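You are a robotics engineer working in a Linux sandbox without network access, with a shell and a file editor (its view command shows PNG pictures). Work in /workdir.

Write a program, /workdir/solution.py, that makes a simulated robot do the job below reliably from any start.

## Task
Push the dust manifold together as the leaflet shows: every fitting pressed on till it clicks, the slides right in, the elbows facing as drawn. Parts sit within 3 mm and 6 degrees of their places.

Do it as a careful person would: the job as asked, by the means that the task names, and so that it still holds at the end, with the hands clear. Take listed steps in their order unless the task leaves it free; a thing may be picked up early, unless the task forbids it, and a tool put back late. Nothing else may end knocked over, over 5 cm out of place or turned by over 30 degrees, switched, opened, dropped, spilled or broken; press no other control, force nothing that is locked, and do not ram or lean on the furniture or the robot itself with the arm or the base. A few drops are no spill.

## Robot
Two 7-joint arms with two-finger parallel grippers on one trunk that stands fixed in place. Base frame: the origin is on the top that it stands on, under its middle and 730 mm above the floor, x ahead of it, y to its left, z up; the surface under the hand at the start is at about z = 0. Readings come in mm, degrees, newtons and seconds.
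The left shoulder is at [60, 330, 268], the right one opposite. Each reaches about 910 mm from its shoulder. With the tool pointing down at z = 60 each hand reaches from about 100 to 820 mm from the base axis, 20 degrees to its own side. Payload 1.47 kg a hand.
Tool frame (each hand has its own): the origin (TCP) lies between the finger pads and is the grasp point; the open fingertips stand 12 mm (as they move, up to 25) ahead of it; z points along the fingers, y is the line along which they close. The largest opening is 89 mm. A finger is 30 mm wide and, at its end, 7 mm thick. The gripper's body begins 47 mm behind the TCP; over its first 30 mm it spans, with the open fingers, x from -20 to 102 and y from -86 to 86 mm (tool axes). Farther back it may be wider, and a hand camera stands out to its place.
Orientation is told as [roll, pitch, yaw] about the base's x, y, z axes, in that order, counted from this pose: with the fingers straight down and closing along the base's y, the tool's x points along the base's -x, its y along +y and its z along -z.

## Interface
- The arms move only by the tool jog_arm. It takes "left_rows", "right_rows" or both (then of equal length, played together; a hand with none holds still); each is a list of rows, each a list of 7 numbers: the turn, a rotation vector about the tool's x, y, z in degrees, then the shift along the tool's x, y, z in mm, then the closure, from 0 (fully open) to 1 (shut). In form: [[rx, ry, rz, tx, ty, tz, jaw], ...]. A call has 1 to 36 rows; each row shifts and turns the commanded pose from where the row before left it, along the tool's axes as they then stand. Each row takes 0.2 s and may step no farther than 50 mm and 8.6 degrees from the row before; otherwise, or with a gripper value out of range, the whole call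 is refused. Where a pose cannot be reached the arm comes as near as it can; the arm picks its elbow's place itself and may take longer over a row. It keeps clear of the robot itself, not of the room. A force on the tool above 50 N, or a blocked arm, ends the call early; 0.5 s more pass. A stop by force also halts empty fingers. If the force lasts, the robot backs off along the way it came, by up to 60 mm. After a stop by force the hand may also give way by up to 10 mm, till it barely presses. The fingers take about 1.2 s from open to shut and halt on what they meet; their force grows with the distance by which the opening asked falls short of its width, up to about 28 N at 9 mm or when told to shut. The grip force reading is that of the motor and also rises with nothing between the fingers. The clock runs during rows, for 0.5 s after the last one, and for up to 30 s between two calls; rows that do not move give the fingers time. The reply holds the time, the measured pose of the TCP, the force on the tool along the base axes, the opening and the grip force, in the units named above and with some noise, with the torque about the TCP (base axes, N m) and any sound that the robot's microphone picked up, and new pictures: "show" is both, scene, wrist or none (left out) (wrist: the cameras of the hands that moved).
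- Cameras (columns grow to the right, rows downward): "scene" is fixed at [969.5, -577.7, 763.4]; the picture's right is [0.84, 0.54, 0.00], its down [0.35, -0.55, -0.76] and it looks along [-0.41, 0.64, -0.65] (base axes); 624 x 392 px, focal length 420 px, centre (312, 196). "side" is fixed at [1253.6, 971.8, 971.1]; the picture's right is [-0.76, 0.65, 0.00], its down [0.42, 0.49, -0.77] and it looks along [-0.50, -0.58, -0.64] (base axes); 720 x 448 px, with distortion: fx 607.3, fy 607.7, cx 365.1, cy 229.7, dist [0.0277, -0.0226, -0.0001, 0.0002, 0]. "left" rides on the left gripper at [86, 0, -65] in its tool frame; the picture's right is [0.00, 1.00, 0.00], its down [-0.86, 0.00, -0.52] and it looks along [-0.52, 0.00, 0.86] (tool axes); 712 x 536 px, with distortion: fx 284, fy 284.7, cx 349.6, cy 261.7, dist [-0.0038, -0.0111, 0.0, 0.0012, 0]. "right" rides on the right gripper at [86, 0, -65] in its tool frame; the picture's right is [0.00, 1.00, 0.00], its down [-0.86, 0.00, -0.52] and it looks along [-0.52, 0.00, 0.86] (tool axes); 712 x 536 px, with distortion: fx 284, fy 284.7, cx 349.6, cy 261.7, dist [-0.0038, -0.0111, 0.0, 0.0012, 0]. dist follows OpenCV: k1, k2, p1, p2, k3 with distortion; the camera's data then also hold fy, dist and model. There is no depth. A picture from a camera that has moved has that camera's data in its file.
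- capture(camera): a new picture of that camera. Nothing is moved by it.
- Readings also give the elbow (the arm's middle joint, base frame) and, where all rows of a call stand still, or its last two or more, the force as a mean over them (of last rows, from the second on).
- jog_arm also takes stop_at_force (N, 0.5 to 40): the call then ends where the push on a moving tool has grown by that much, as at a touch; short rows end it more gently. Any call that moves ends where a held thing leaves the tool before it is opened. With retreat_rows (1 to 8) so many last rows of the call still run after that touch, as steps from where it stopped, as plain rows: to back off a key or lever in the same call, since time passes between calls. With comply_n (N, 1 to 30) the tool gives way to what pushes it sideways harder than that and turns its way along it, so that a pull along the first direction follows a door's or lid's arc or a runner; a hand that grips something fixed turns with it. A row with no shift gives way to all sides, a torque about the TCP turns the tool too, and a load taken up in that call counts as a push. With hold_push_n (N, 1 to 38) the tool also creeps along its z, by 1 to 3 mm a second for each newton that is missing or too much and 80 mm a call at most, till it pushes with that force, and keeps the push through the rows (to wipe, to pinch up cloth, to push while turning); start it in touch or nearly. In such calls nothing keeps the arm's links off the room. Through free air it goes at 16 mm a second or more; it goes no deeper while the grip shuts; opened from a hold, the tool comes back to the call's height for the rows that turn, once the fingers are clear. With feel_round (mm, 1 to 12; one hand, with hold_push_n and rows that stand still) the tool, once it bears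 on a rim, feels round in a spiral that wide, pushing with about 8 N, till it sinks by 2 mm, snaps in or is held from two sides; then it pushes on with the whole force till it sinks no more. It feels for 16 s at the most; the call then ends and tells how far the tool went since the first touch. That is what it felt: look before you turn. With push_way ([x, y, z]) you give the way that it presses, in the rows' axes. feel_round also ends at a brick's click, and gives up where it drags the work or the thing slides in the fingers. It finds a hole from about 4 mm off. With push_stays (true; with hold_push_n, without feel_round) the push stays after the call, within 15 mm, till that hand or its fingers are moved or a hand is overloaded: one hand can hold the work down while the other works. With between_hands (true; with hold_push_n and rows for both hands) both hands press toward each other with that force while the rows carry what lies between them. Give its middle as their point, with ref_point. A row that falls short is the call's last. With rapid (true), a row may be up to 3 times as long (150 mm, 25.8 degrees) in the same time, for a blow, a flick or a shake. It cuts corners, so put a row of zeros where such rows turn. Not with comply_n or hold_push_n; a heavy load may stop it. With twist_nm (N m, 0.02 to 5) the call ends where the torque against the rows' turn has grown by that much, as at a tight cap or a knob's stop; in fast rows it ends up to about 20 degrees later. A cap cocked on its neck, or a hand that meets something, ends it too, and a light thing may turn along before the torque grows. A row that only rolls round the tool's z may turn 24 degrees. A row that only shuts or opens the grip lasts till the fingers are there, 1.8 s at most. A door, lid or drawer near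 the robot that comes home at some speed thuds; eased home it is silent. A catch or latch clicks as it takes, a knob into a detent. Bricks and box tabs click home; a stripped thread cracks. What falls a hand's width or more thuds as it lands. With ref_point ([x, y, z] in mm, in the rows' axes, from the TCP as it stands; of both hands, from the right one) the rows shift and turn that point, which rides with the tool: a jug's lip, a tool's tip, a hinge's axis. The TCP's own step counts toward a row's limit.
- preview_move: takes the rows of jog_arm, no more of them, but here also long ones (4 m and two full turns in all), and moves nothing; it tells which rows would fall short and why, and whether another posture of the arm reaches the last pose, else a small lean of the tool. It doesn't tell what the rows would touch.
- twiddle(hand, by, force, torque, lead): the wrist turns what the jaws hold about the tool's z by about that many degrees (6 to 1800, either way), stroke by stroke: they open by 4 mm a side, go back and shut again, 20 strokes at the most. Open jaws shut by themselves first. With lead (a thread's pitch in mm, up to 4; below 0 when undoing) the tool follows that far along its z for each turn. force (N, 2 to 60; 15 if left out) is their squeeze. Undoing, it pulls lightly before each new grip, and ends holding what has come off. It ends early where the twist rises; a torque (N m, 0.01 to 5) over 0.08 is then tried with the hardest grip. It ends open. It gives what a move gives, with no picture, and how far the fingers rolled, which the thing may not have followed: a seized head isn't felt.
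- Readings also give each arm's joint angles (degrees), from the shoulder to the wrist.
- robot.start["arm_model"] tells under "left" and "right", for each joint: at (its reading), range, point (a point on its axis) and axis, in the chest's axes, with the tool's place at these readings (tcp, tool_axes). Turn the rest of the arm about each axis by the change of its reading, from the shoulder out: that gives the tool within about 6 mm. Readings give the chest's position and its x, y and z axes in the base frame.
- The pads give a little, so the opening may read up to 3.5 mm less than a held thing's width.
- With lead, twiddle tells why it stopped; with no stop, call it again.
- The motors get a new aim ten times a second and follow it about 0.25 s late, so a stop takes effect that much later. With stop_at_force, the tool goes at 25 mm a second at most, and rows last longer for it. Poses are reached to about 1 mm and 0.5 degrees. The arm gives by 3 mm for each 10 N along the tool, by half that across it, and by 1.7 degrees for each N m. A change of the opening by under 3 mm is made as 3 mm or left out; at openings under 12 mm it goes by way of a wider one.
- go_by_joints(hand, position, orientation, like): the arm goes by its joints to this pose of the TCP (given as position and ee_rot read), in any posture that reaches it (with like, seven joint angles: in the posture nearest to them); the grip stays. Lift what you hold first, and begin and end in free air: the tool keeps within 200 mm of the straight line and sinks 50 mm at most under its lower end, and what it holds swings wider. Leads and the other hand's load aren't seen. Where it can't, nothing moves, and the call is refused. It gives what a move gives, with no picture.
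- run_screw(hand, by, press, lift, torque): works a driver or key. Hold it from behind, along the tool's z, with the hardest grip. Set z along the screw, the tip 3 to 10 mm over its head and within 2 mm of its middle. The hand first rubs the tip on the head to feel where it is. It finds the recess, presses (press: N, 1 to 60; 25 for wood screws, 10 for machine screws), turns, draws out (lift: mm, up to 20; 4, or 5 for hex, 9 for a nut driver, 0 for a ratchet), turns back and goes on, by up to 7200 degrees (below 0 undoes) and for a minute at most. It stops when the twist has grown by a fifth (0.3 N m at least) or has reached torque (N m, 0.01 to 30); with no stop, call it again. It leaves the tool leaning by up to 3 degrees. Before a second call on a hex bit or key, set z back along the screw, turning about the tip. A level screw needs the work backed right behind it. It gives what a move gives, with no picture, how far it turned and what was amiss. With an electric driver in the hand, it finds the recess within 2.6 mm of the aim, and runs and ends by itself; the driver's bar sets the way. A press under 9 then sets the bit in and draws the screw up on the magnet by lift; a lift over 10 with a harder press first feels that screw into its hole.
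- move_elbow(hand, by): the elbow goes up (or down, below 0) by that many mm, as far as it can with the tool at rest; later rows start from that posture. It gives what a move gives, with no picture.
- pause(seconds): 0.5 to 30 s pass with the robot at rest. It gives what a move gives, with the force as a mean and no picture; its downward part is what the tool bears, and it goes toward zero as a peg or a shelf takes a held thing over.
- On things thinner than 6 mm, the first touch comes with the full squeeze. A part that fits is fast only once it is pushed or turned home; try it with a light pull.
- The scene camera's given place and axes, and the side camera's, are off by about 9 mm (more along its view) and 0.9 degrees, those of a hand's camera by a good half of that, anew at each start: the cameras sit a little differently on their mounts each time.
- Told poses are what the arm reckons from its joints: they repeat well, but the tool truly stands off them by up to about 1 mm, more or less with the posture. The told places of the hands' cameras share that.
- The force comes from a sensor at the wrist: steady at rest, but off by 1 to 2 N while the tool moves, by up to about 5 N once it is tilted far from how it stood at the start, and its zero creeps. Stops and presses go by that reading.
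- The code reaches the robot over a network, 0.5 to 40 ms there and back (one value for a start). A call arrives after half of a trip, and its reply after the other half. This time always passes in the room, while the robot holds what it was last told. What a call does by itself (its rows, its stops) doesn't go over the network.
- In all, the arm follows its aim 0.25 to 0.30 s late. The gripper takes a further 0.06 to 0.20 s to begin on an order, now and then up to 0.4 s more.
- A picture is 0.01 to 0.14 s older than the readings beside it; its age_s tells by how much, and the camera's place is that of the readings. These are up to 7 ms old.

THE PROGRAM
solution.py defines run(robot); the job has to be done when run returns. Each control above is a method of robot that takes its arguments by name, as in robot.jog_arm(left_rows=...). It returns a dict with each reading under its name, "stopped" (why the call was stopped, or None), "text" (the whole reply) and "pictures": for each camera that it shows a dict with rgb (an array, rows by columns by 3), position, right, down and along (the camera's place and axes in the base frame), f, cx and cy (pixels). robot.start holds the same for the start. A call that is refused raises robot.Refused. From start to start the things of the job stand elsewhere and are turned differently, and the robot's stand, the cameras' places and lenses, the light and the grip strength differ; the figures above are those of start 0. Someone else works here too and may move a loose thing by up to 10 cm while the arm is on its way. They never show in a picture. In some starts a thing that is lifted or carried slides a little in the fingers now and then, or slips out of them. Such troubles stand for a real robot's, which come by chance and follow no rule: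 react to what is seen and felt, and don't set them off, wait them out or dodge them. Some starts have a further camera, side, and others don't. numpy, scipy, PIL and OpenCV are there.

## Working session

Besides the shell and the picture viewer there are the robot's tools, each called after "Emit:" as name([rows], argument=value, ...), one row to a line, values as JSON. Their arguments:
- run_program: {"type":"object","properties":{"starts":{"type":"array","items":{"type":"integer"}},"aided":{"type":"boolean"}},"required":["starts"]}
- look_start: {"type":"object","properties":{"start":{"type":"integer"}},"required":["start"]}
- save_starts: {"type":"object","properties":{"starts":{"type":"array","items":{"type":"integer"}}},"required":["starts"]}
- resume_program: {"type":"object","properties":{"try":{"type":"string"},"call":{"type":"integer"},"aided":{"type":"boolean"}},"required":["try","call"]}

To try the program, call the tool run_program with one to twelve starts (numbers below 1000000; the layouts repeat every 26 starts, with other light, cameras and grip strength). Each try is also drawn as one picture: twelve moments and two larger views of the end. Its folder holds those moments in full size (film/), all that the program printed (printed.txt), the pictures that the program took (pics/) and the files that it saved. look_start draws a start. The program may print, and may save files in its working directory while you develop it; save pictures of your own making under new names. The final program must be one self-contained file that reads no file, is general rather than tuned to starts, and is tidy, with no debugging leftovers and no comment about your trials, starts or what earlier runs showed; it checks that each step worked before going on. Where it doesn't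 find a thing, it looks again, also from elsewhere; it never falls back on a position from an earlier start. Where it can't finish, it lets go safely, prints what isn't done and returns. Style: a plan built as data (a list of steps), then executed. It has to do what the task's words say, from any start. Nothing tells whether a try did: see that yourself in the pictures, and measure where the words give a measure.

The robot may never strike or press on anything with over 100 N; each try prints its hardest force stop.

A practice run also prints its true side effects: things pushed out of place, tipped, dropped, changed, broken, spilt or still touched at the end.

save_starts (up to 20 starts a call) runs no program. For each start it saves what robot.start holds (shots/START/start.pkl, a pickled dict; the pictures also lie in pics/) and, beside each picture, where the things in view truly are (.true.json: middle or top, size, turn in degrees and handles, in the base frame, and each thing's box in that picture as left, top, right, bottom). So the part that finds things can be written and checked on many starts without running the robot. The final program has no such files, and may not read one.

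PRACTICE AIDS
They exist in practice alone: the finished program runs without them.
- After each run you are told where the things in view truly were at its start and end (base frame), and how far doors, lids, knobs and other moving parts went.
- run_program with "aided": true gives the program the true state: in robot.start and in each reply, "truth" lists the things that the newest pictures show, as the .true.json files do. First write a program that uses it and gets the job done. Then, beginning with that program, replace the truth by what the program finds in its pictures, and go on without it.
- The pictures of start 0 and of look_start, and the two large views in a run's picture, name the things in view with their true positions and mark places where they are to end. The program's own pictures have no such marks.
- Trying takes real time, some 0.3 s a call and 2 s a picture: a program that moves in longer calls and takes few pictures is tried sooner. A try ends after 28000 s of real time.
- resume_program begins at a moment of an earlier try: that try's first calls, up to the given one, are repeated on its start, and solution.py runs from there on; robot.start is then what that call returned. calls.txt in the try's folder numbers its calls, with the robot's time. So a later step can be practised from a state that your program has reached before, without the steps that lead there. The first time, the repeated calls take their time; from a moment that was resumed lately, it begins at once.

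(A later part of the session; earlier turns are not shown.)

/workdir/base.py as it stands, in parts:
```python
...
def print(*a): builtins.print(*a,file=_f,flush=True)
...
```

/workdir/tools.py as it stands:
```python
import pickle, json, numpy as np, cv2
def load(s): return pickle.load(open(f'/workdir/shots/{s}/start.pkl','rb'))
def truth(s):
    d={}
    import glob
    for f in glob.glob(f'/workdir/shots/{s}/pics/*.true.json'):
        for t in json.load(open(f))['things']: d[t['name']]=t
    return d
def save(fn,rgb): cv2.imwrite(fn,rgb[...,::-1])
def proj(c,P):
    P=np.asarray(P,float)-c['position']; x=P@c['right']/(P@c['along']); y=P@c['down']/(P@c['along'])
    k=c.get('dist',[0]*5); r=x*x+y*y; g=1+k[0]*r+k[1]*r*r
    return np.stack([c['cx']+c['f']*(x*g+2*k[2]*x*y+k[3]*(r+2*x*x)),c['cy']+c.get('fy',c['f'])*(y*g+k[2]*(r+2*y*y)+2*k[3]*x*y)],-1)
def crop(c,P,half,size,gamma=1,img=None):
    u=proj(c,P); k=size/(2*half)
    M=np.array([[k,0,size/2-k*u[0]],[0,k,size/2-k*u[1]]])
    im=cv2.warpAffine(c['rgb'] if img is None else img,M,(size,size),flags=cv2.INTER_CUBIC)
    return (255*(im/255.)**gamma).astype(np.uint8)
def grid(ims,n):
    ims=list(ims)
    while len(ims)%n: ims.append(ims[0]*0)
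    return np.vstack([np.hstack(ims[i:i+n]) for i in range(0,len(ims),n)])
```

```bash
cd /workdir; cat m1.py m2.py m3.py; cat e3.py e4.py; head -c 5000 all.txt
```

```text
from devfit import *
L=pickle.load(open('runs/006_start21/log.pkl','rb')); TT=truth(21)
views=[V(r['pictures'][c]) for tag,c,r in L[1:9]]
T=pose([503,278,0],turn([0,0,92.]))
def chamber(H,hf,top,fl,wall,x0,x1,x2,x3,x4,yf,yb,r0,r1,r2,r3,r4,W,D):
    ps=[Block([-W,-D,0],[W,D,H],'wood',outline=[(-W,-D,H),(W,-D,H),(W,D,H),(-W,D,H)])]
    for x,y,r in [(x0,yf,r0),(x1,yf,r1),(x2,yf,r2),(x3,yb,r3),(x4,yb,r4)]:
        ps.append(Tube([(0,H,None),(r+fl,H,'dark'),(r+fl,hf,'dark'),(r,hf,'white'),(r,top,'white'),(r-wall,top,'white'),(r-wall,hf,None),(0,hf,None)],(x,y,0)))
    return Shape(*ps)
par=dict(H=55.,hf=61,top=77,fl=6,wall=2.5,x0=-104,x1=0.,x2=104,x3=-52,x4=56,yf=-41,yb=52,r0=20.,r1=16.,r2=12.5,r3=18.,r4=22.5,W=150.,D=90.)
M=np.eye(4)
_,T,M=fit(chamber,par,['H'],T,views[:4],M,cal=True,sigs=(12,10,8,6,5),movable=False)
fr=[k for k in par if k not in ('W','D','top')]
par,T,M=fit(chamber,par,fr,T,views[:4],M,cal=True,sigs=(5,4,3,2))
par,T,M=fit(chamber,par,fr,T,views,M,cal=True,sigs=(4,3,2,1.5,1,1,1))
sh=chamber(**par)
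save('v/a.png',grid([overlay(sh,T,views[i],M,230,800) for i in (0,5)],2))
pickle.dump(M,open('Ml.pkl','wb'))
from devfit import *
L=pickle.load(open('runs/006_start21/log.pkl','rb')); TT=truth(21)
exec(open('m1.py').read().split('T=pose([503,278,0],turn([0,0,92.]))')[1].split('par=dict')[0])
views=[V(r['pictures'][c]) for tag,c,r in L[1:9]]
T=pose([503.6,277,0],turn([0,0,92.3]))
par=dict(H=55.,hf=63,top=77,fl=6,wall=3,x0=-100,x1=5.,x2=105,x3=-50,x4=60,yf=-42,yb=52,r0=20.,r1=16.,r2=12.5,r3=18.,r4=22.5,W=150.,D=90.)
_,T,M=fit(chamber,par,[],T,views,np.eye(4),cal=True,sigs=(12,10,8,6,5,4,3,2,1.5,1,1),movable=[1,1,0,0,0,1])
pickle.dump(M,open('Ml.pkl','wb'))
def vs(n): return [V(r['pictures'][c]) for tag,c,r in L if tag==n]
def riser(r,Ln,hs,ht,b0,b1,ro,ri,w):
    return Shape(Tube([(r+ro,0,'white'),(r+ro,hs,'white'),(r,ht,'white'),(r,b0,'red'),(r,b1,'white'),(r,Ln,'white'),(r-w,Ln,'white'),(r-w,14,None),(r+ri,14,'white'),(r+ri,0,'white')]))
out=[]
par=dict(r=20.,Ln=84.,hs=15.,ht=20.,b0=23.,b1=32.,ro=3.5,ri=1.,w=2.5)
def lying(c,az,tilt,h): R=turn([0,0,az])@turn([0,tilt,0]); return pose(np.array(c)-R@[0,0,h],R)
v=vs('large riser pipe'); T=lying([567,528,31],-80,93,42)
_,T,_=fit(riser,par,[],T,v,M,sigs=(10,8,6,4))
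par,T,_=fit(riser,par,list(par),T,v,M); out+=[overlay(riser(**par),T,x,M,105,400) for x in v]
def elbow(r,hs,ht,Rb,rm,lm,ro,ri,wm,m0):
    a=ht+Rb*np.pi/2
    return Shape(Tube([(r+ro,0,'grey'),(r+ro,hs,'grey'),(r,ht,'grey'),(r,a+m0,'dark'),(r+rm,a+m0,'dark'),(r+rm,a+lm,'dark'),(r-wm,a+lm,'dark'),(r-wm,a,None),(r-wm,14,None),(r+ri,14,'grey'),(r+ri,0,'grey')],bend=(ht,Rb)))
for n,r in (('large pipe elbow',20),('medium pipe elbow',16)):
    par=dict(r=r*1.,hs=15.,ht=18.,Rb=r+4.5,rm=1.5,lm=10.,ro=3.5,ri=1.,wm=3.,m0=0.01); v=vs(n); sh=elbow(**par); best=[]
    for az in range(0,360,10):
      for roll in range(0,360,15):
        R=turn([0,0,az])@turn([0,124,0])@turn([0,0,roll]); T=pose(TT[n]['centre']-R@sh.middle,R)
        if not 0<R[2,0]<.7: continue
        s=0
        for x in v:
            P,Tg=sh.edges(carry(inverse(T),(x.told@M)[:3,3])); u=x.pr(carry(T,P),M); t=unit(x.pr(carry(T,P+.1*Tg),M)-u)
            s+=x.find(u,t[:,::-1]*[1,-1],2.5)[1].mean()
        best.append((s,T))
    T=max(best,key=lambda b:b[0])[1]
    _,T,_=fit(elbow,par,[],T,v,M,sigs=(6,4,3))
    par,T,_=fit(elbow,par,list(par),T,v,M); out+=[overlay(elbow(**par),T,x,M,80,400) for x in v]
    print('up',T[2,:3].round(3),'yaw x',azimuth_of(T[:3,0]),azimuth_of(T[:3,1]),carry(T,sh.middle),TT[n])
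save('v/a.png',grid(out,4))
from devfit import *
L=pickle.load(open('runs/006_start21/log.pkl','rb')); TT=truth(21)
def vs(*n): return [V(r['pictures'][c]) for tag,c,r in L if tag in n]
def gate(r,h0,h1,top,hw,ro,ri,w,sw,s0,s1):
    return Shape(Tube([(r+ro,0,'red'),(r+ro,h0,None),(r,h0,None),(r,h1,'red'),(r,top,'red'),(r-w,top,'red'),(r-w,h1,None),(r-w,14,None),(r+ri,14,'red'),(r+ri,0,'red')]),
      Block([-r-hw,-r-hw,h0],[r+hw,r+hw,h1],'red',bore=r-w),
      Block([-r-sw,-r-hw,s0],[r+sw,-r-hw+.1,s1],'dark',outline=[(-r-sw,-r-hw,s0),(r+sw,-r-hw,s0),(r+sw,-r-hw,s1),(-r-sw,-r-hw,s1)]))
def slide(hw,y0,y1,th,kw,k0,k1,kh,tl,tw):
    return Shape(Block([-hw,y0,0],[hw,y1,th],'white',outline=[(-hw,y0,th),(hw,y0,th),(hw,y1-tl,th),(hw-tw,y1,th/2),(-hw+tw,y1,th/2),(-hw,y1-tl,th)]),Block([-kw,y0+k0,th],[kw,y0+k1,kh],'red'))
out=[]
par=dict(r=20.,h0=15.,h1=29.,top=43.,hw=8.,ro=3.5,ri=1.,w=2.5,sw=3.,s0=20.,s1=24.)
v=vs('red blast gate'); T=pose([545,-25,9],turn([0,0,90]))
_,T,M=fit(gate,par,[],T,v,np.eye(4),cal=True,sigs=(12,10,8,6,4,3,2),movable=[1,1,0,0,0,1])
allv=vs('red blast gate','red gate slide','blue blast gate'); allv=[x for x in allv]
_,T,M=fit(gate,par,[],T,allv,M,cal=True,sigs=(6,4,3,2,1),movable=[1,1,0,0,0,1])
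p,T,M=fit(gate,par,[k for k in par if k not in('top',)],T,allv,M,cal=True,sigs=(3,2,1.5,1,1),movable=[1,1,0,0,0,1]); out+=[overlay(gate(**p),T,x,M,70,400) for x in v]
pickle.dump(M,open('Mr.pkl','wb'))
par['r']=12.5; v=vs('blue blast gate'); sh=gate(**par); best=[]
for az in range(0,360,5):
    R=turn([0,0,az])@turn([-122,0,0]); T=pose(TT['blue blast gate']['centre']-R@sh.middle,R); s=0
    for x in v:
        P,Tg=sh.edges(carry(inverse(T),(x.told@M)[:3,3])); u=x.pr(carry(T,P),M); t=unit(x.pr(carry(T,P+.1*Tg),M)-u)
        s+=x.find(u,t[:,::-1]*[1,-1],2.5)[1].mean()
    best.append((s,T))
T=max(best,key=lambda b:b[0])[1]
_,T,_=fit(gate,par,[],T,v,M,sigs=(6,4,3))
p,T,_=fit(gate,par,list(par),T,v,M,sigs=(3,2,1.5,1,1)); out+=[overlay(gate(**p),T,x,M,60,400) for x in v]
par=dict(hw=22.,y0=-37.,y1=37.,th=3.,kw=7.,k0=0.5,k1=14.,kh=22.,tl=4.,tw=2.); v=vs('red gate slide'); T=pose([659,79,9],turn([0,0,33]))
_,T,_=fit(slide,par,[],T,v,M,sigs=(6,4,3),movable=[1,1,0,0,0,1])
p,T,_=fit(slide,par,[k for k in par if k!='y0'],T,v,M,sigs=(3,2,1.5,1,1),movable=[1,1,0,0,0,1]); out+=[overlay(slide(**p),T,x,M,80,400) for x in v]
save('v/a.png',grid(out,4))
out=[]
for n in ('vacuum hose adaptor','green blanking cap'):
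    for x in allv:
        c=x.c; u=proj(c,TT[n]['centre'])
        if 50<u[0]<660 and 30<u[1]<330: out.append(crop(c,TT[n]['centre'],80,320,.5))
save('v/b.png',grid(out,5))
def run(robot):
    b=B(robot); b.yaw={'left':0,'right':0}; h='left'
    K=Kin(robot.start['arm_model'][h],np.array([0,0,268.]))
    def st(tag):
        r=b.last; extra=[l for l in r['text'].split('\n') if not l.startswith(('left_','right_','chest','t:'))]
        print(tag,r[h+'_position'],r[h+'_ee_rot'],'F',r[h+'_wrist_force'],'M',r[h+'_moment'],'w',r[h+'_opening'],r[h+'_finger_force'],'stop',r['stopped'],extra,[k for k in r if not k.startswith(('left_','right_','chest')) and k not in('t','text','stopped','pictures','truth')])
    def go(p,yaw):
        q0=np.array(b.last[h+'_joint angles']); R=rot_of([0,0,yaw]); seeds=np.tile(q0,(3,1)); seeds[:,6]=[-120,0,120]; seeds[:,2]=0; seeds[:,4]=0
        q,e=K.ik(np.array(p,float),R,seeds); q=q[np.argmin(e)]; t0=b.last['t']
        b.last=robot.go_by_joints(hand=h,position=[float(x) for x in p],orientation=[0,0,yaw],like=q.tolist())
        qq=np.array(b.last[h+'_joint angles'])
        print('go',q.round(1),qq,'dt',round(b.last['t']-t0,1),'fk err',(K.fk(qq)[0][0]-b.pose(h)[0]).round(1)); st('go')
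    def grip(j):
        b.jaw[h]=j; b.jog(h,[[0,0,0,0,0,0,j]]); st('grip')
    def rel(d,n=1,**k):
        p,R=b.pose(h); b.jog(h,[[0,0,0,*(R.T@np.array(d)/n),b.jaw[h]]]*n,**k); st('rel'+str(d))
    def mv(p,yaw):
        b.move(h,p,rot_of([0,0,yaw]),step=25)
    def tru(n):
        r=b.snap(h,n); print([t for t in r['truth'] if t['name'] in(n,'dust manifold chamber')])
    C=rv([0,0,92.39]); c=np.array([503.7,277.15,0]); port=lambda x,y,z: c+C@[x,y,z]
    b.move('right',[400,-400,330],rot_of([0,0,0]))
    go([445,35,150],0); grip(.3); mv([445,35,9+5+23],0); grip(1); mv([445,35,150],0); tru('green blanking cap')
    go(port(-50,52,150),0); mv(port(-50,52,63+28+18),0)
    for i in range(14): rel([0,0,-2])
    grip(.3); rel([0,0,80],3); tru('green blanking cap')
    for name,p,r,px,off in (('yellow blast gate',[545,60],16,5,1.5),('red blast gate',[544.5,-24.3],20,-100,0)):
        go([*p,150],-180); grip(.15); mv([*p,9+16+22],-180); grip(1); mv([*p,170],-180); tru(name)
        go(port(px,-42,170),-177.6); mv(port(px+off,-42,63+38+18),-177.6)
        for i in range(14): rel([0,0,-2])
        grip(.15); rel([0,0,80],3); tru(name)
    k=np.array([658.8,79.5,0])+rv([0,0,32.6])@[0,-37+6,0]; yaw=32.6-90-180
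    go(k+[0,0,150],yaw); grip(.6); mv(k+[0,0,9+7+25],yaw); grip(1); mv(k+[0,0,170],yaw); tru('red gate slide')
    go(port(-100,-42-28-68-5,170),-177.6); mv(port(-100,-42-28-68-5,63+19.8+32),-177.6); tru('red gate slide')
    for i in range(22): rel(C@[0,3 if i<4 or i>8 else 6,0]*(.67 if i>11 else 1))
    tru('red gate slide'); grip(.6); rel([0,0,80],3); tru('red gate slide')
    b.dump()
def run(robot):
    b=B(robot); h='left'
    K={h:Kin(robot.start['arm_model'][h],np.array([0,0,268.])) for h in('left','right')}; cmd={}
    def st(tag):
        r=b.last; extra=[l for l in r['text'].split('\n') if not l.startswith(('left_','right_','chest','t:','left joints','right joints'))]
        print(tag,r['t'],r[h+'_position'],r[h+'_ee_rot'],'F',r[h+'_wrist_force'],'w',r[h+'_opening'],r['stopped'] or '',*extra)
    def goR(p,R):
        q0=np.array(b.last[h+'_joint angles']); seeds=np.tile(q0,(3,1)); seeds[:,6]=[-120,0,120]; seeds[:,2]=0; seeds[:,4]=0
        q,e=K[h].ik(np.array(p,float),R,seeds); q=q[np.argmin(e)]
        b.last=robot.go_by_joints(hand=h,position=[float(x) for x in p],orientation=rpy_of(R).tolist(),like=q.tolist()); cmd[h]=np.array(p,float)
    def go(p,yaw): goR(p,rot_of([0,0,yaw]))
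    def grip(w):
        b.jaw[h]=1-w/89; b.jog(h,[[0,0,0,0,0,0,b.jaw[h]]])
    def rel(d,n=1,**k):
        p,R=b.pose(h); b.jog(h,[[0,0,0,*(R.T@np.array(d)/n),b.jaw[h]]]*n,**k); cmd[h]=cmd[h]+d
    def mv(p,tag=None):
        rel(np.array(p)-cmd[h],6)
        e=np.array(p)-b.pose(h)[0]
        if tag or np.linalg.norm(e)>1.5: print('err',tag,e.round(1))
        if np.linalg.norm(e)>1.5: cmd[h]=b.pose(h)[0]
    def push(tag,n=5,**k):
        rel([0,0,0],n,**k); st(tag); cmd[h]=b.pose(h)[0]
    def tru(n):
        r=b.snap(h,n); print('   ',[(t['centre'],t['yaw'],t['tilt']) for t in r['truth'] if t['name'] in(n,'dust manifold chamber')])
    C=rv([0,0,92.39]); c=np.array([503.7,277.15,0]); port=lambda x,y,z: c+C@[x,y,z]
    b.move('right',[400,-400,330],rot_of([0,0,0]))
    go([445,35,150],-90); grip(56); mv([445,35,9+5+23],'a'); grip(0); mv([445,35,150]); tru('green blanking cap')
    go(port(-50,52,150),-90); mv(port(-50+3,52,63+28+18),'b'); push('cap feel',hold_push_n=20,feel_round=4)
    grip(56); st('open'); mv(cmd[h]+[0,0,80],'up'); tru('green blanking cap')
    for name,p,r,px,off in (('yellow blast gate',[545,60],16,5,0),('red blast gate',[544.5,-24.3],20,-100,2.5)):
        go([*p,150],-180); grip(2*r+14); mv([*p,9+30+24],'a'); grip(0); mv([*p,170]); tru(name)
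        go(port(px,-42,190),-177.6); mv(port(px+off,-42,63+54+18),'b')
        if off: push('feel',hold_push_n=30,feel_round=4)
        else:
            for f in (8,15,20,25,30,35): push('push %d'%f,n=10,hold_push_n=f,comply_n=2)
        grip(2*r+14); mv(cmd[h]+[0,0,80],'up'); tru(name)
    k=np.array([658.8,79.5,0])+rv([0,0,32.6])@[0,-37+6,0]; yaw=32.6-90-180
    go(k+[0,0,150],yaw); grip(30); mv(k+[0,0,9+7+25],'a'); grip(0); mv(k+[0,0,170]); tru('red gate slide')
    go(port(-100,-42-28-68-5,170),-177.6); mv(port(-100,-42-28-68-5,63+19.8+32),'b'); tru('red gate slide')
    rel(C@[0,62,0],12,stop_at_force=4); st('slide'); tru('red gate slide'); cmd[h]=b.pose(h)[0]
    grip(30); mv(cmd[h]+[0,0,80],'up')
    go(port(-100,-42-12,190),-87.6); grip(89); mv(port(-100,-42-12,63+18+14),'c'); st('pre')
    for w in (82,79,76,73,70,60): grip(w); st('pinch %d %s'%(w,b.last[h+'_finger_force']))
    grip(89); mv(cmd[h]+[0,0,100],'up'); tru('red gate slide')
    go([450,350,400],-90)
    h='right'; goR([500,-100,300],rot_of([0,0,0])); 
    for w,yaw in ((89,-90),(40,-90),(40,0),(40,-180),(89,0)):
        h='right'; go([500,-100,300],yaw); grip(w)
        h='left'; p,R=b.look(h,[500,-100,420],[0,-1,0],300,[-1,0,0]); 
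        p,R=b.look(h,[500,-100,340],[0,-1,-.0],330,[1,0,0]); goR(p,R); b.snap(h,'gripper')
    b.dump()
== 0 ['scene', 'right', 'left', 'side'] [384.1, 416.1, 346.7] [462.9, 13.0, 365.0] [-0.0, -0.1, 268.0]
    blue blast gate [505.0, -288.0, 31.0] [41.0, 41.0, 43.0] 129.0 0 
    blue gate slide [602.0, -178.0, 20.0] [29.0, 59.0, 22.0] 81.0 0 
    dust manifold chamber [445.0, 135.0, 39.0] [300.0, 180.0, 77.0] 87.0 0 
    green blanking cap [372.0, -219.0, 19.0] [43.0, 43.0, 20.0] 112.0 0 
    large pipe elbow [531.0, 501.0, 41.0] [58.0, 47.0, 64.0] 88.0 0 
    large riser pipe [501.0, 430.0, 31.0] [47.0, 47.0, 84.0] 79.0 93 
    medium pipe elbow [634.0, 259.0, 17.0] [39.0, 50.0, 56.0] -49.0 103 
    medium riser pipe [405.0, 423.0, 27.0] [39.0, 39.0, 69.0] -123.0 94 
    pipe fitting board [529.0, 447.0, 11.0] [250.0, 310.0, 22.0] 88.0 0 
    red blast gate [451.0, -187.0, 31.0] [56.0, 56.0, 43.0] -87.0 0 
    red gate slide [613.0, -107.0, 20.0] [44.0, 74.0, 22.0] 85.0 0 
    small pipe elbow [644.0, 550.0, 23.0] [43.0, 32.0, 49.0] -103.0 105 
    small riser pipe [401.0, 568.0, 23.0] [32.0, 32.0, 54.0] -6.0 97 
    vacuum hose adaptor [511.0, -93.0, 31.0] [52.0, 52.0, 66.0] 148.0 100 
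    yellow blast gate [387.0, -314.0, 27.0] [48.0, 48.0, 43.0] -142.0 19 
    yellow gate slide [625.0, -267.0, 20.0] [36.0, 66.0, 22.0] -118.0 0 
== 1 ['scene', 'right', 'left', 'side'] [354.8, 533.8, 351.3] [461.1, 24.2, 265.3] [0.1, -0.0, 267.8]
    blast gate board [550.0, -25.0, 5.0] [250.0, 310.0, 9.0] 90.0 0 
    blue blast gate [490.0, -142.0, 31.0] [41.0, 41.0, 43.0] -11.0 0 
    blue gate slide [646.0, -28.0, 20.0] [29.0, 59.0, 22.0] -102.0 0 
    dust manifold chamber [479.0, 283.0, 39.0] [300.0, 180.0, 77.0] 85.0 0 
    green blanking cap [424.0, -15.0, 19.0] [43.0, 43.0, 20.0] -25.0 0 
    large pipe elbow [585.0, 786.0, 20.0] [58.0, 47.0, 64.0] -144.0 108 
    large riser pipe [659.0, 490.0, 30.0] [47.0, 47.0, 84.0] 172.0 93 
    medium pipe elbow [596.0, 525.0, 37.0] [39.0, 50.0, 56.0] 90.0 0 
    medium riser pipe [447.0, 572.0, 27.0] [39.0, 39.0, 69.0] -66.0 94 
    red blast gate [566.0, 17.0, 31.0] [56.0, 56.0, 43.0] 178.0 0 
    red gate slide [649.0, 60.0, 20.0] [44.0, 74.0, 22.0] 90.0 0 
    small pipe elbow [744.0, 600.0, 14.0] [43.0, 32.0, 49.0] 29.0 105 
    small riser pipe [416.0, 714.0, 21.0] [32.0, 32.0, 54.0] 154.0 79 
    vacuum hose adaptor [467.0, -226.0, 23.0] [52.0, 52.0, 66.0] 151.0 100 
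    yellow blast gate [440.0, 77.0, 31.0] [48.0, 48.0, 43.0] -120.0 0 
    yellow gate slide [643.0, -129.0, 20.0] [36.0, 66.0, 22.0] -45.0 0 
== 2 ['scene', 'right', 'left', 'side'] [361.5, 151.6, 326.0] [365.4, -140.9, 350.7] [0.0, -0.2, 268.0]
    blue blast gate [483.0, -498.0, 31.0] [41.0, 41.0, 43.0] 59.0 0 
    blue gate slide [606.0, -415.0, 20.0] [29.0, 59.0, 22.0] -123.0 0 
    dust manifold chamber [392.0, -125.0, 39.0] [300.0, 180.0, 77.0] 91.0 0 
    green blanking cap [358.0, -400.0, 19.0] [43.0, 43.0, 20.0] 57.0 0 
    large pipe elbow [372.0, 341.0, 20.0] [58.0, 47.0, 64.0] -99.0 108 
    large riser pipe [438.0, 218.0, 31.0] [47.0, 47.0, 84.0] 118.0 93 
    medium pipe elbow [431.0, 112.0, 27.0] [39.0, 50.0, 56.0] 76.0 134 
    medium riser pipe [291.0, 304.0, 24.0] [39.0, 39.0, 69.0] 114.0 81 
    pipe fitting board [448.0, 192.0, 11.0] [250.0, 310.0, 22.0] 89.0 0 
    red blast gate [455.0, -422.0, 31.0] [56.0, 56.0, 43.0] 91.0 0 
    red gate slide [559.0, -337.0, 20.0] [44.0, 74.0, 22.0] 122.0 0 
    small pipe elbow [466.0, 343.0, 14.0] [43.0, 32.0, 49.0] -169.0 105 
    small riser pipe [639.0, 220.0, 15.0] [32.0, 32.0, 54.0] 19.0 95 
    vacuum hose adaptor [337.0, -482.0, 31.0] [52.0, 52.0, 66.0] 85.0 100 
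    yellow blast gate [453.0, -337.0, 31.0] [48.0, 48.0, 43.0] 91.0 0 
    yellow gate slide [557.0, -504.0, 20.0] [36.0, 66.0, 22.0] 91.0 0 
== 3 ['scene', 'right', 'left', 'side'] [370.7, 277.3, 360.7] [387.7, -55.6, 363.6] [0.1, -0.1, 267.9]
    blue blast gate [455.0, -457.0, 31.0] [41.0, 41.0, 43.0] -50.0 0 
    blue gate slide [543.0, -343.0, 20.0] [29.0, 59.0, 22.0] 86.0 0 
    dust manifold chamber [423.0, -30.0, 39.0] [300.0, 180.0, 77.0] 90.0 0 
    green blanking cap [306.0, -269.0, 19.0] [43.0, 43.0, 20.0] -84.0 0 
    large pipe elbow [382.0, 338.0, 29.0] [58.0, 47.0, 64.0] -49.0 134 
    large riser pipe [426.0, 261.0, 30.0] [47.0, 47.0, 84.0] -160.0 93 
    manifold leaflet [163.0, -18.0, 133.0] [420.0, 193.0, 265.0] 91.0 0 
    medium pipe elbow [497.0, 220.0, 26.0] [39.0, 50.0, 56.0] 79.0 105 
    medium riser pipe [332.0, 194.0, 26.0] [39.0, 39.0, 69.0] 158.0 94 
    red blast gate [446.0, -337.0, 31.0] [56.0, 56.0, 43.0] 86.0 0 
    red gate slide [613.0, -275.0, 20.0] [44.0, 74.0, 22.0] -84.0 0 
    small pipe elbow [538.0, 411.0, 23.0] [43.0, 32.0, 49.0] 176.0 107 
    small riser pipe [351.0, 294.0, 23.0] [32.0, 32.0, 54.0] 140.0 95 
    vacuum hose adaptor [338.0, -428.0, 32.0] [52.0, 52.0, 66.0] -62.0 100 
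    yellow blast gate [452.0, -252.0, 31.0] [48.0, 48.0, 43.0] 86.0 0 
    yellow gate slide [575.0, -416.0, 20.0] [36.0, 66.0, 22.0] 28.0 0 
== 4 ['sce
```

View /workdir/start0/pics/000_scene.png

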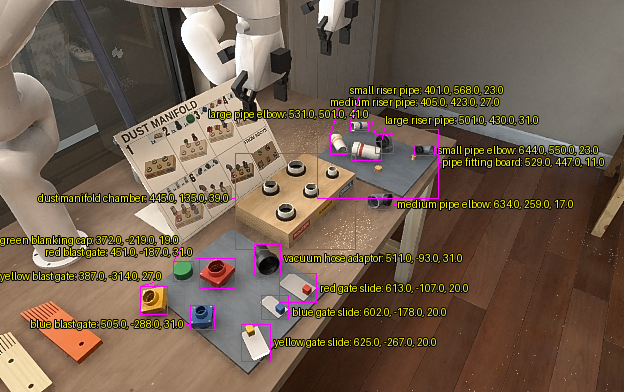

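```bash
cd /workdir; ls v runs runs/008_start21; python -c "
from tools import *
s=load(0); print([k for k in s]); print(s['arm_model']['left']); print(s['arm_model']['right']); print({k:v for k,v in s['pictures']['left'].items() if k!='rgb'})"
```

```text
runs:
003_start15
004_start15
005_start15
006_start21
007_start21
008_start21

runs/008_start21:
calls.txt
film
film.png
log.pkl
log.txt
pics
printed.txt
solution.py

v:
a.png
b.png
scenes0.png
scenes1.png
scenes2.png
['stopped', 'text', 't', 'left_position', 'left_ee_rot', 'left_wrist_force', 'left_moment', 'left_opening', 'left_finger_force', 'left_joint angles', 'left_elbow', 'right_position', 'right_ee_rot', 'right_wrist_force', 'right_moment', 'right_opening', 'right_finger_force', 'right_joint angles', 'right_elbow', 'chest position', 'chest axes', 'pictures', 'arm_model']
{'at': [-24.51, -27.97, 7.28, 123.58, 3.4, 84.17, 161.57], 'range': [[-175.0, 175.0], [-116.0, 118.0], [-175.0, 175.0], [-3.0, 181.0], [-175.0, 175.0], [-95.0, 178.0], [-175.0, 175.0]], 'point': [[60.0, 330.0, 0.0], [60.0, 330.0, 0.0], [-65.0, 273.0, 258.8], [-20.4, 286.0, 283.2], [311.8, 391.8, 325.6], [311.8, 391.8, 325.6], [383.9, 415.8, 228.7]], 'axis': [[0.0, 0.0, -1.0], [-0.4149, 0.9099, 0.0], [0.4267, 0.1946, -0.8832], [-0.3097, 0.949, 0.0594], [-0.9439, -0.3143, 0.101], [-0.3159, 0.9488, 0.0004], [-0.0005, -0.0005, 1.0]], 'slides': [False, False, False, False, False, False, False], 'tcp': [384.0, 415.9, 78.9], 'tool_axes': [[-1.0, 0.0002, -0.0005], [0.0002, 1.0, 0.0005], [0.0005, 0.0005, -1.0]]}
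{'at': [32.27, 11.28, 9.54, 80.7, -1.91, 88.15, -138.31], 'range': [[-175.0, 175.0], [-116.0, 118.0], [-175.0, 175.0], [-3.0, 181.0], [-175.0, 175.0], [-95.0, 178.0], [-175.0, 175.0]], 'point': [[60.0, -330.0, 0.0], [60.0, -330.0, 0.0], [108.5, -299.4, 287.4], [146.7, -264.9, 277.3], [405.9, -37.5, 343.8], [405.9, -37.5, 343.8], [462.8, 13.0, 246.8]], 'axis': [[0.0, 0.0, 1.0], [-0.5339, 0.8456, 0.0], [0.1654, 0.1044, 0.9807], [-0.6639, 0.7471, 0.0324], [0.7464, 0.6647, -0.0318], [-0.6651, 0.7468, -0.001], [0.001, -0.0004, -1.0]], 'slides': [False, False, False, False, False, False, False], 'tcp': [462.9, 12.9, 97.0], 'tool_axes': [[-1.0, 0.0001, -0.001], [0.0001, 1.0, -0.0004], [0.001, -0.0004, -1.0]]}
{'position': array([298.1, 415.6, 411.6]), 'right': array([-4.e-04,  1.e+00,  9.e-04]), 'down': array([ 8.549e-01, -2.000e-04,  5.189e-01]), 'along': array([ 0.5189,  0.001 , -0.8549]), 'f': 284.0, 'cx': 349.6, 'cy': 261.7, 'fy': 284.7, 'dist': array([-0.0038, -0.0111,  0.    ,  0.0012,  0.    ]), 'model': 'radial', 'age_s': 0.043}
```

```bash
cd /workdir; python -c "
from tools import *
L=pickle.load(open('runs/006_start21/log.pkl','rb'))
print([(i,t,c) for i,(t,c,r) in enumerate(L)])
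ims=[L[i][2]['pictures'][L[i][1]]['rgb'] for i in (1,5,10,22)]
save('v/a.png',grid(ims,2))
"
```

```text
[(0, 'start', ''), (1, 'ch', 'left'), (2, 'ch', 'left'), (3, 'ch', 'left'), (4, 'ch', 'left'), (5, 'ch', 'left'), (6, 'ch', 'left'), (7, 'ch', 'left'), (8, 'ch', 'left'), (9, 'large riser pipe', 'left'), (10, 'large riser pipe', 'left'), (11, 'large riser pipe', 'left'), (12, 'large riser pipe', 'left'), (13, 'large pipe elbow', 'left'), (14, 'large pipe elbow', 'left'), (15, 'large pipe elbow', 'left'), (16, 'large pipe elbow', 'left'), (17, 'medium pipe elbow', 'left'), (18, 'medium pipe elbow', 'left'), (19, 'medium pipe elbow', 'left'), (20, 'medium pipe elbow', 'left'), (21, 'red blast gate', 'right'), (22, 'red blast gate', 'right'), (23, 'red blast gate', 'right'), (24, 'red blast gate', 'right'), (25, 'red gate slide', 'right'), (26, 'red gate slide', 'right'), (27, 'red gate slide', 'right'), (28, 'red gate slide', 'right'), (29, 'blue blast gate', 'right'), (30, 'blue blast gate', 'right'), (31, 'blue blast gate', 'right'), (32, 'blue blast gate', 'right')]
```

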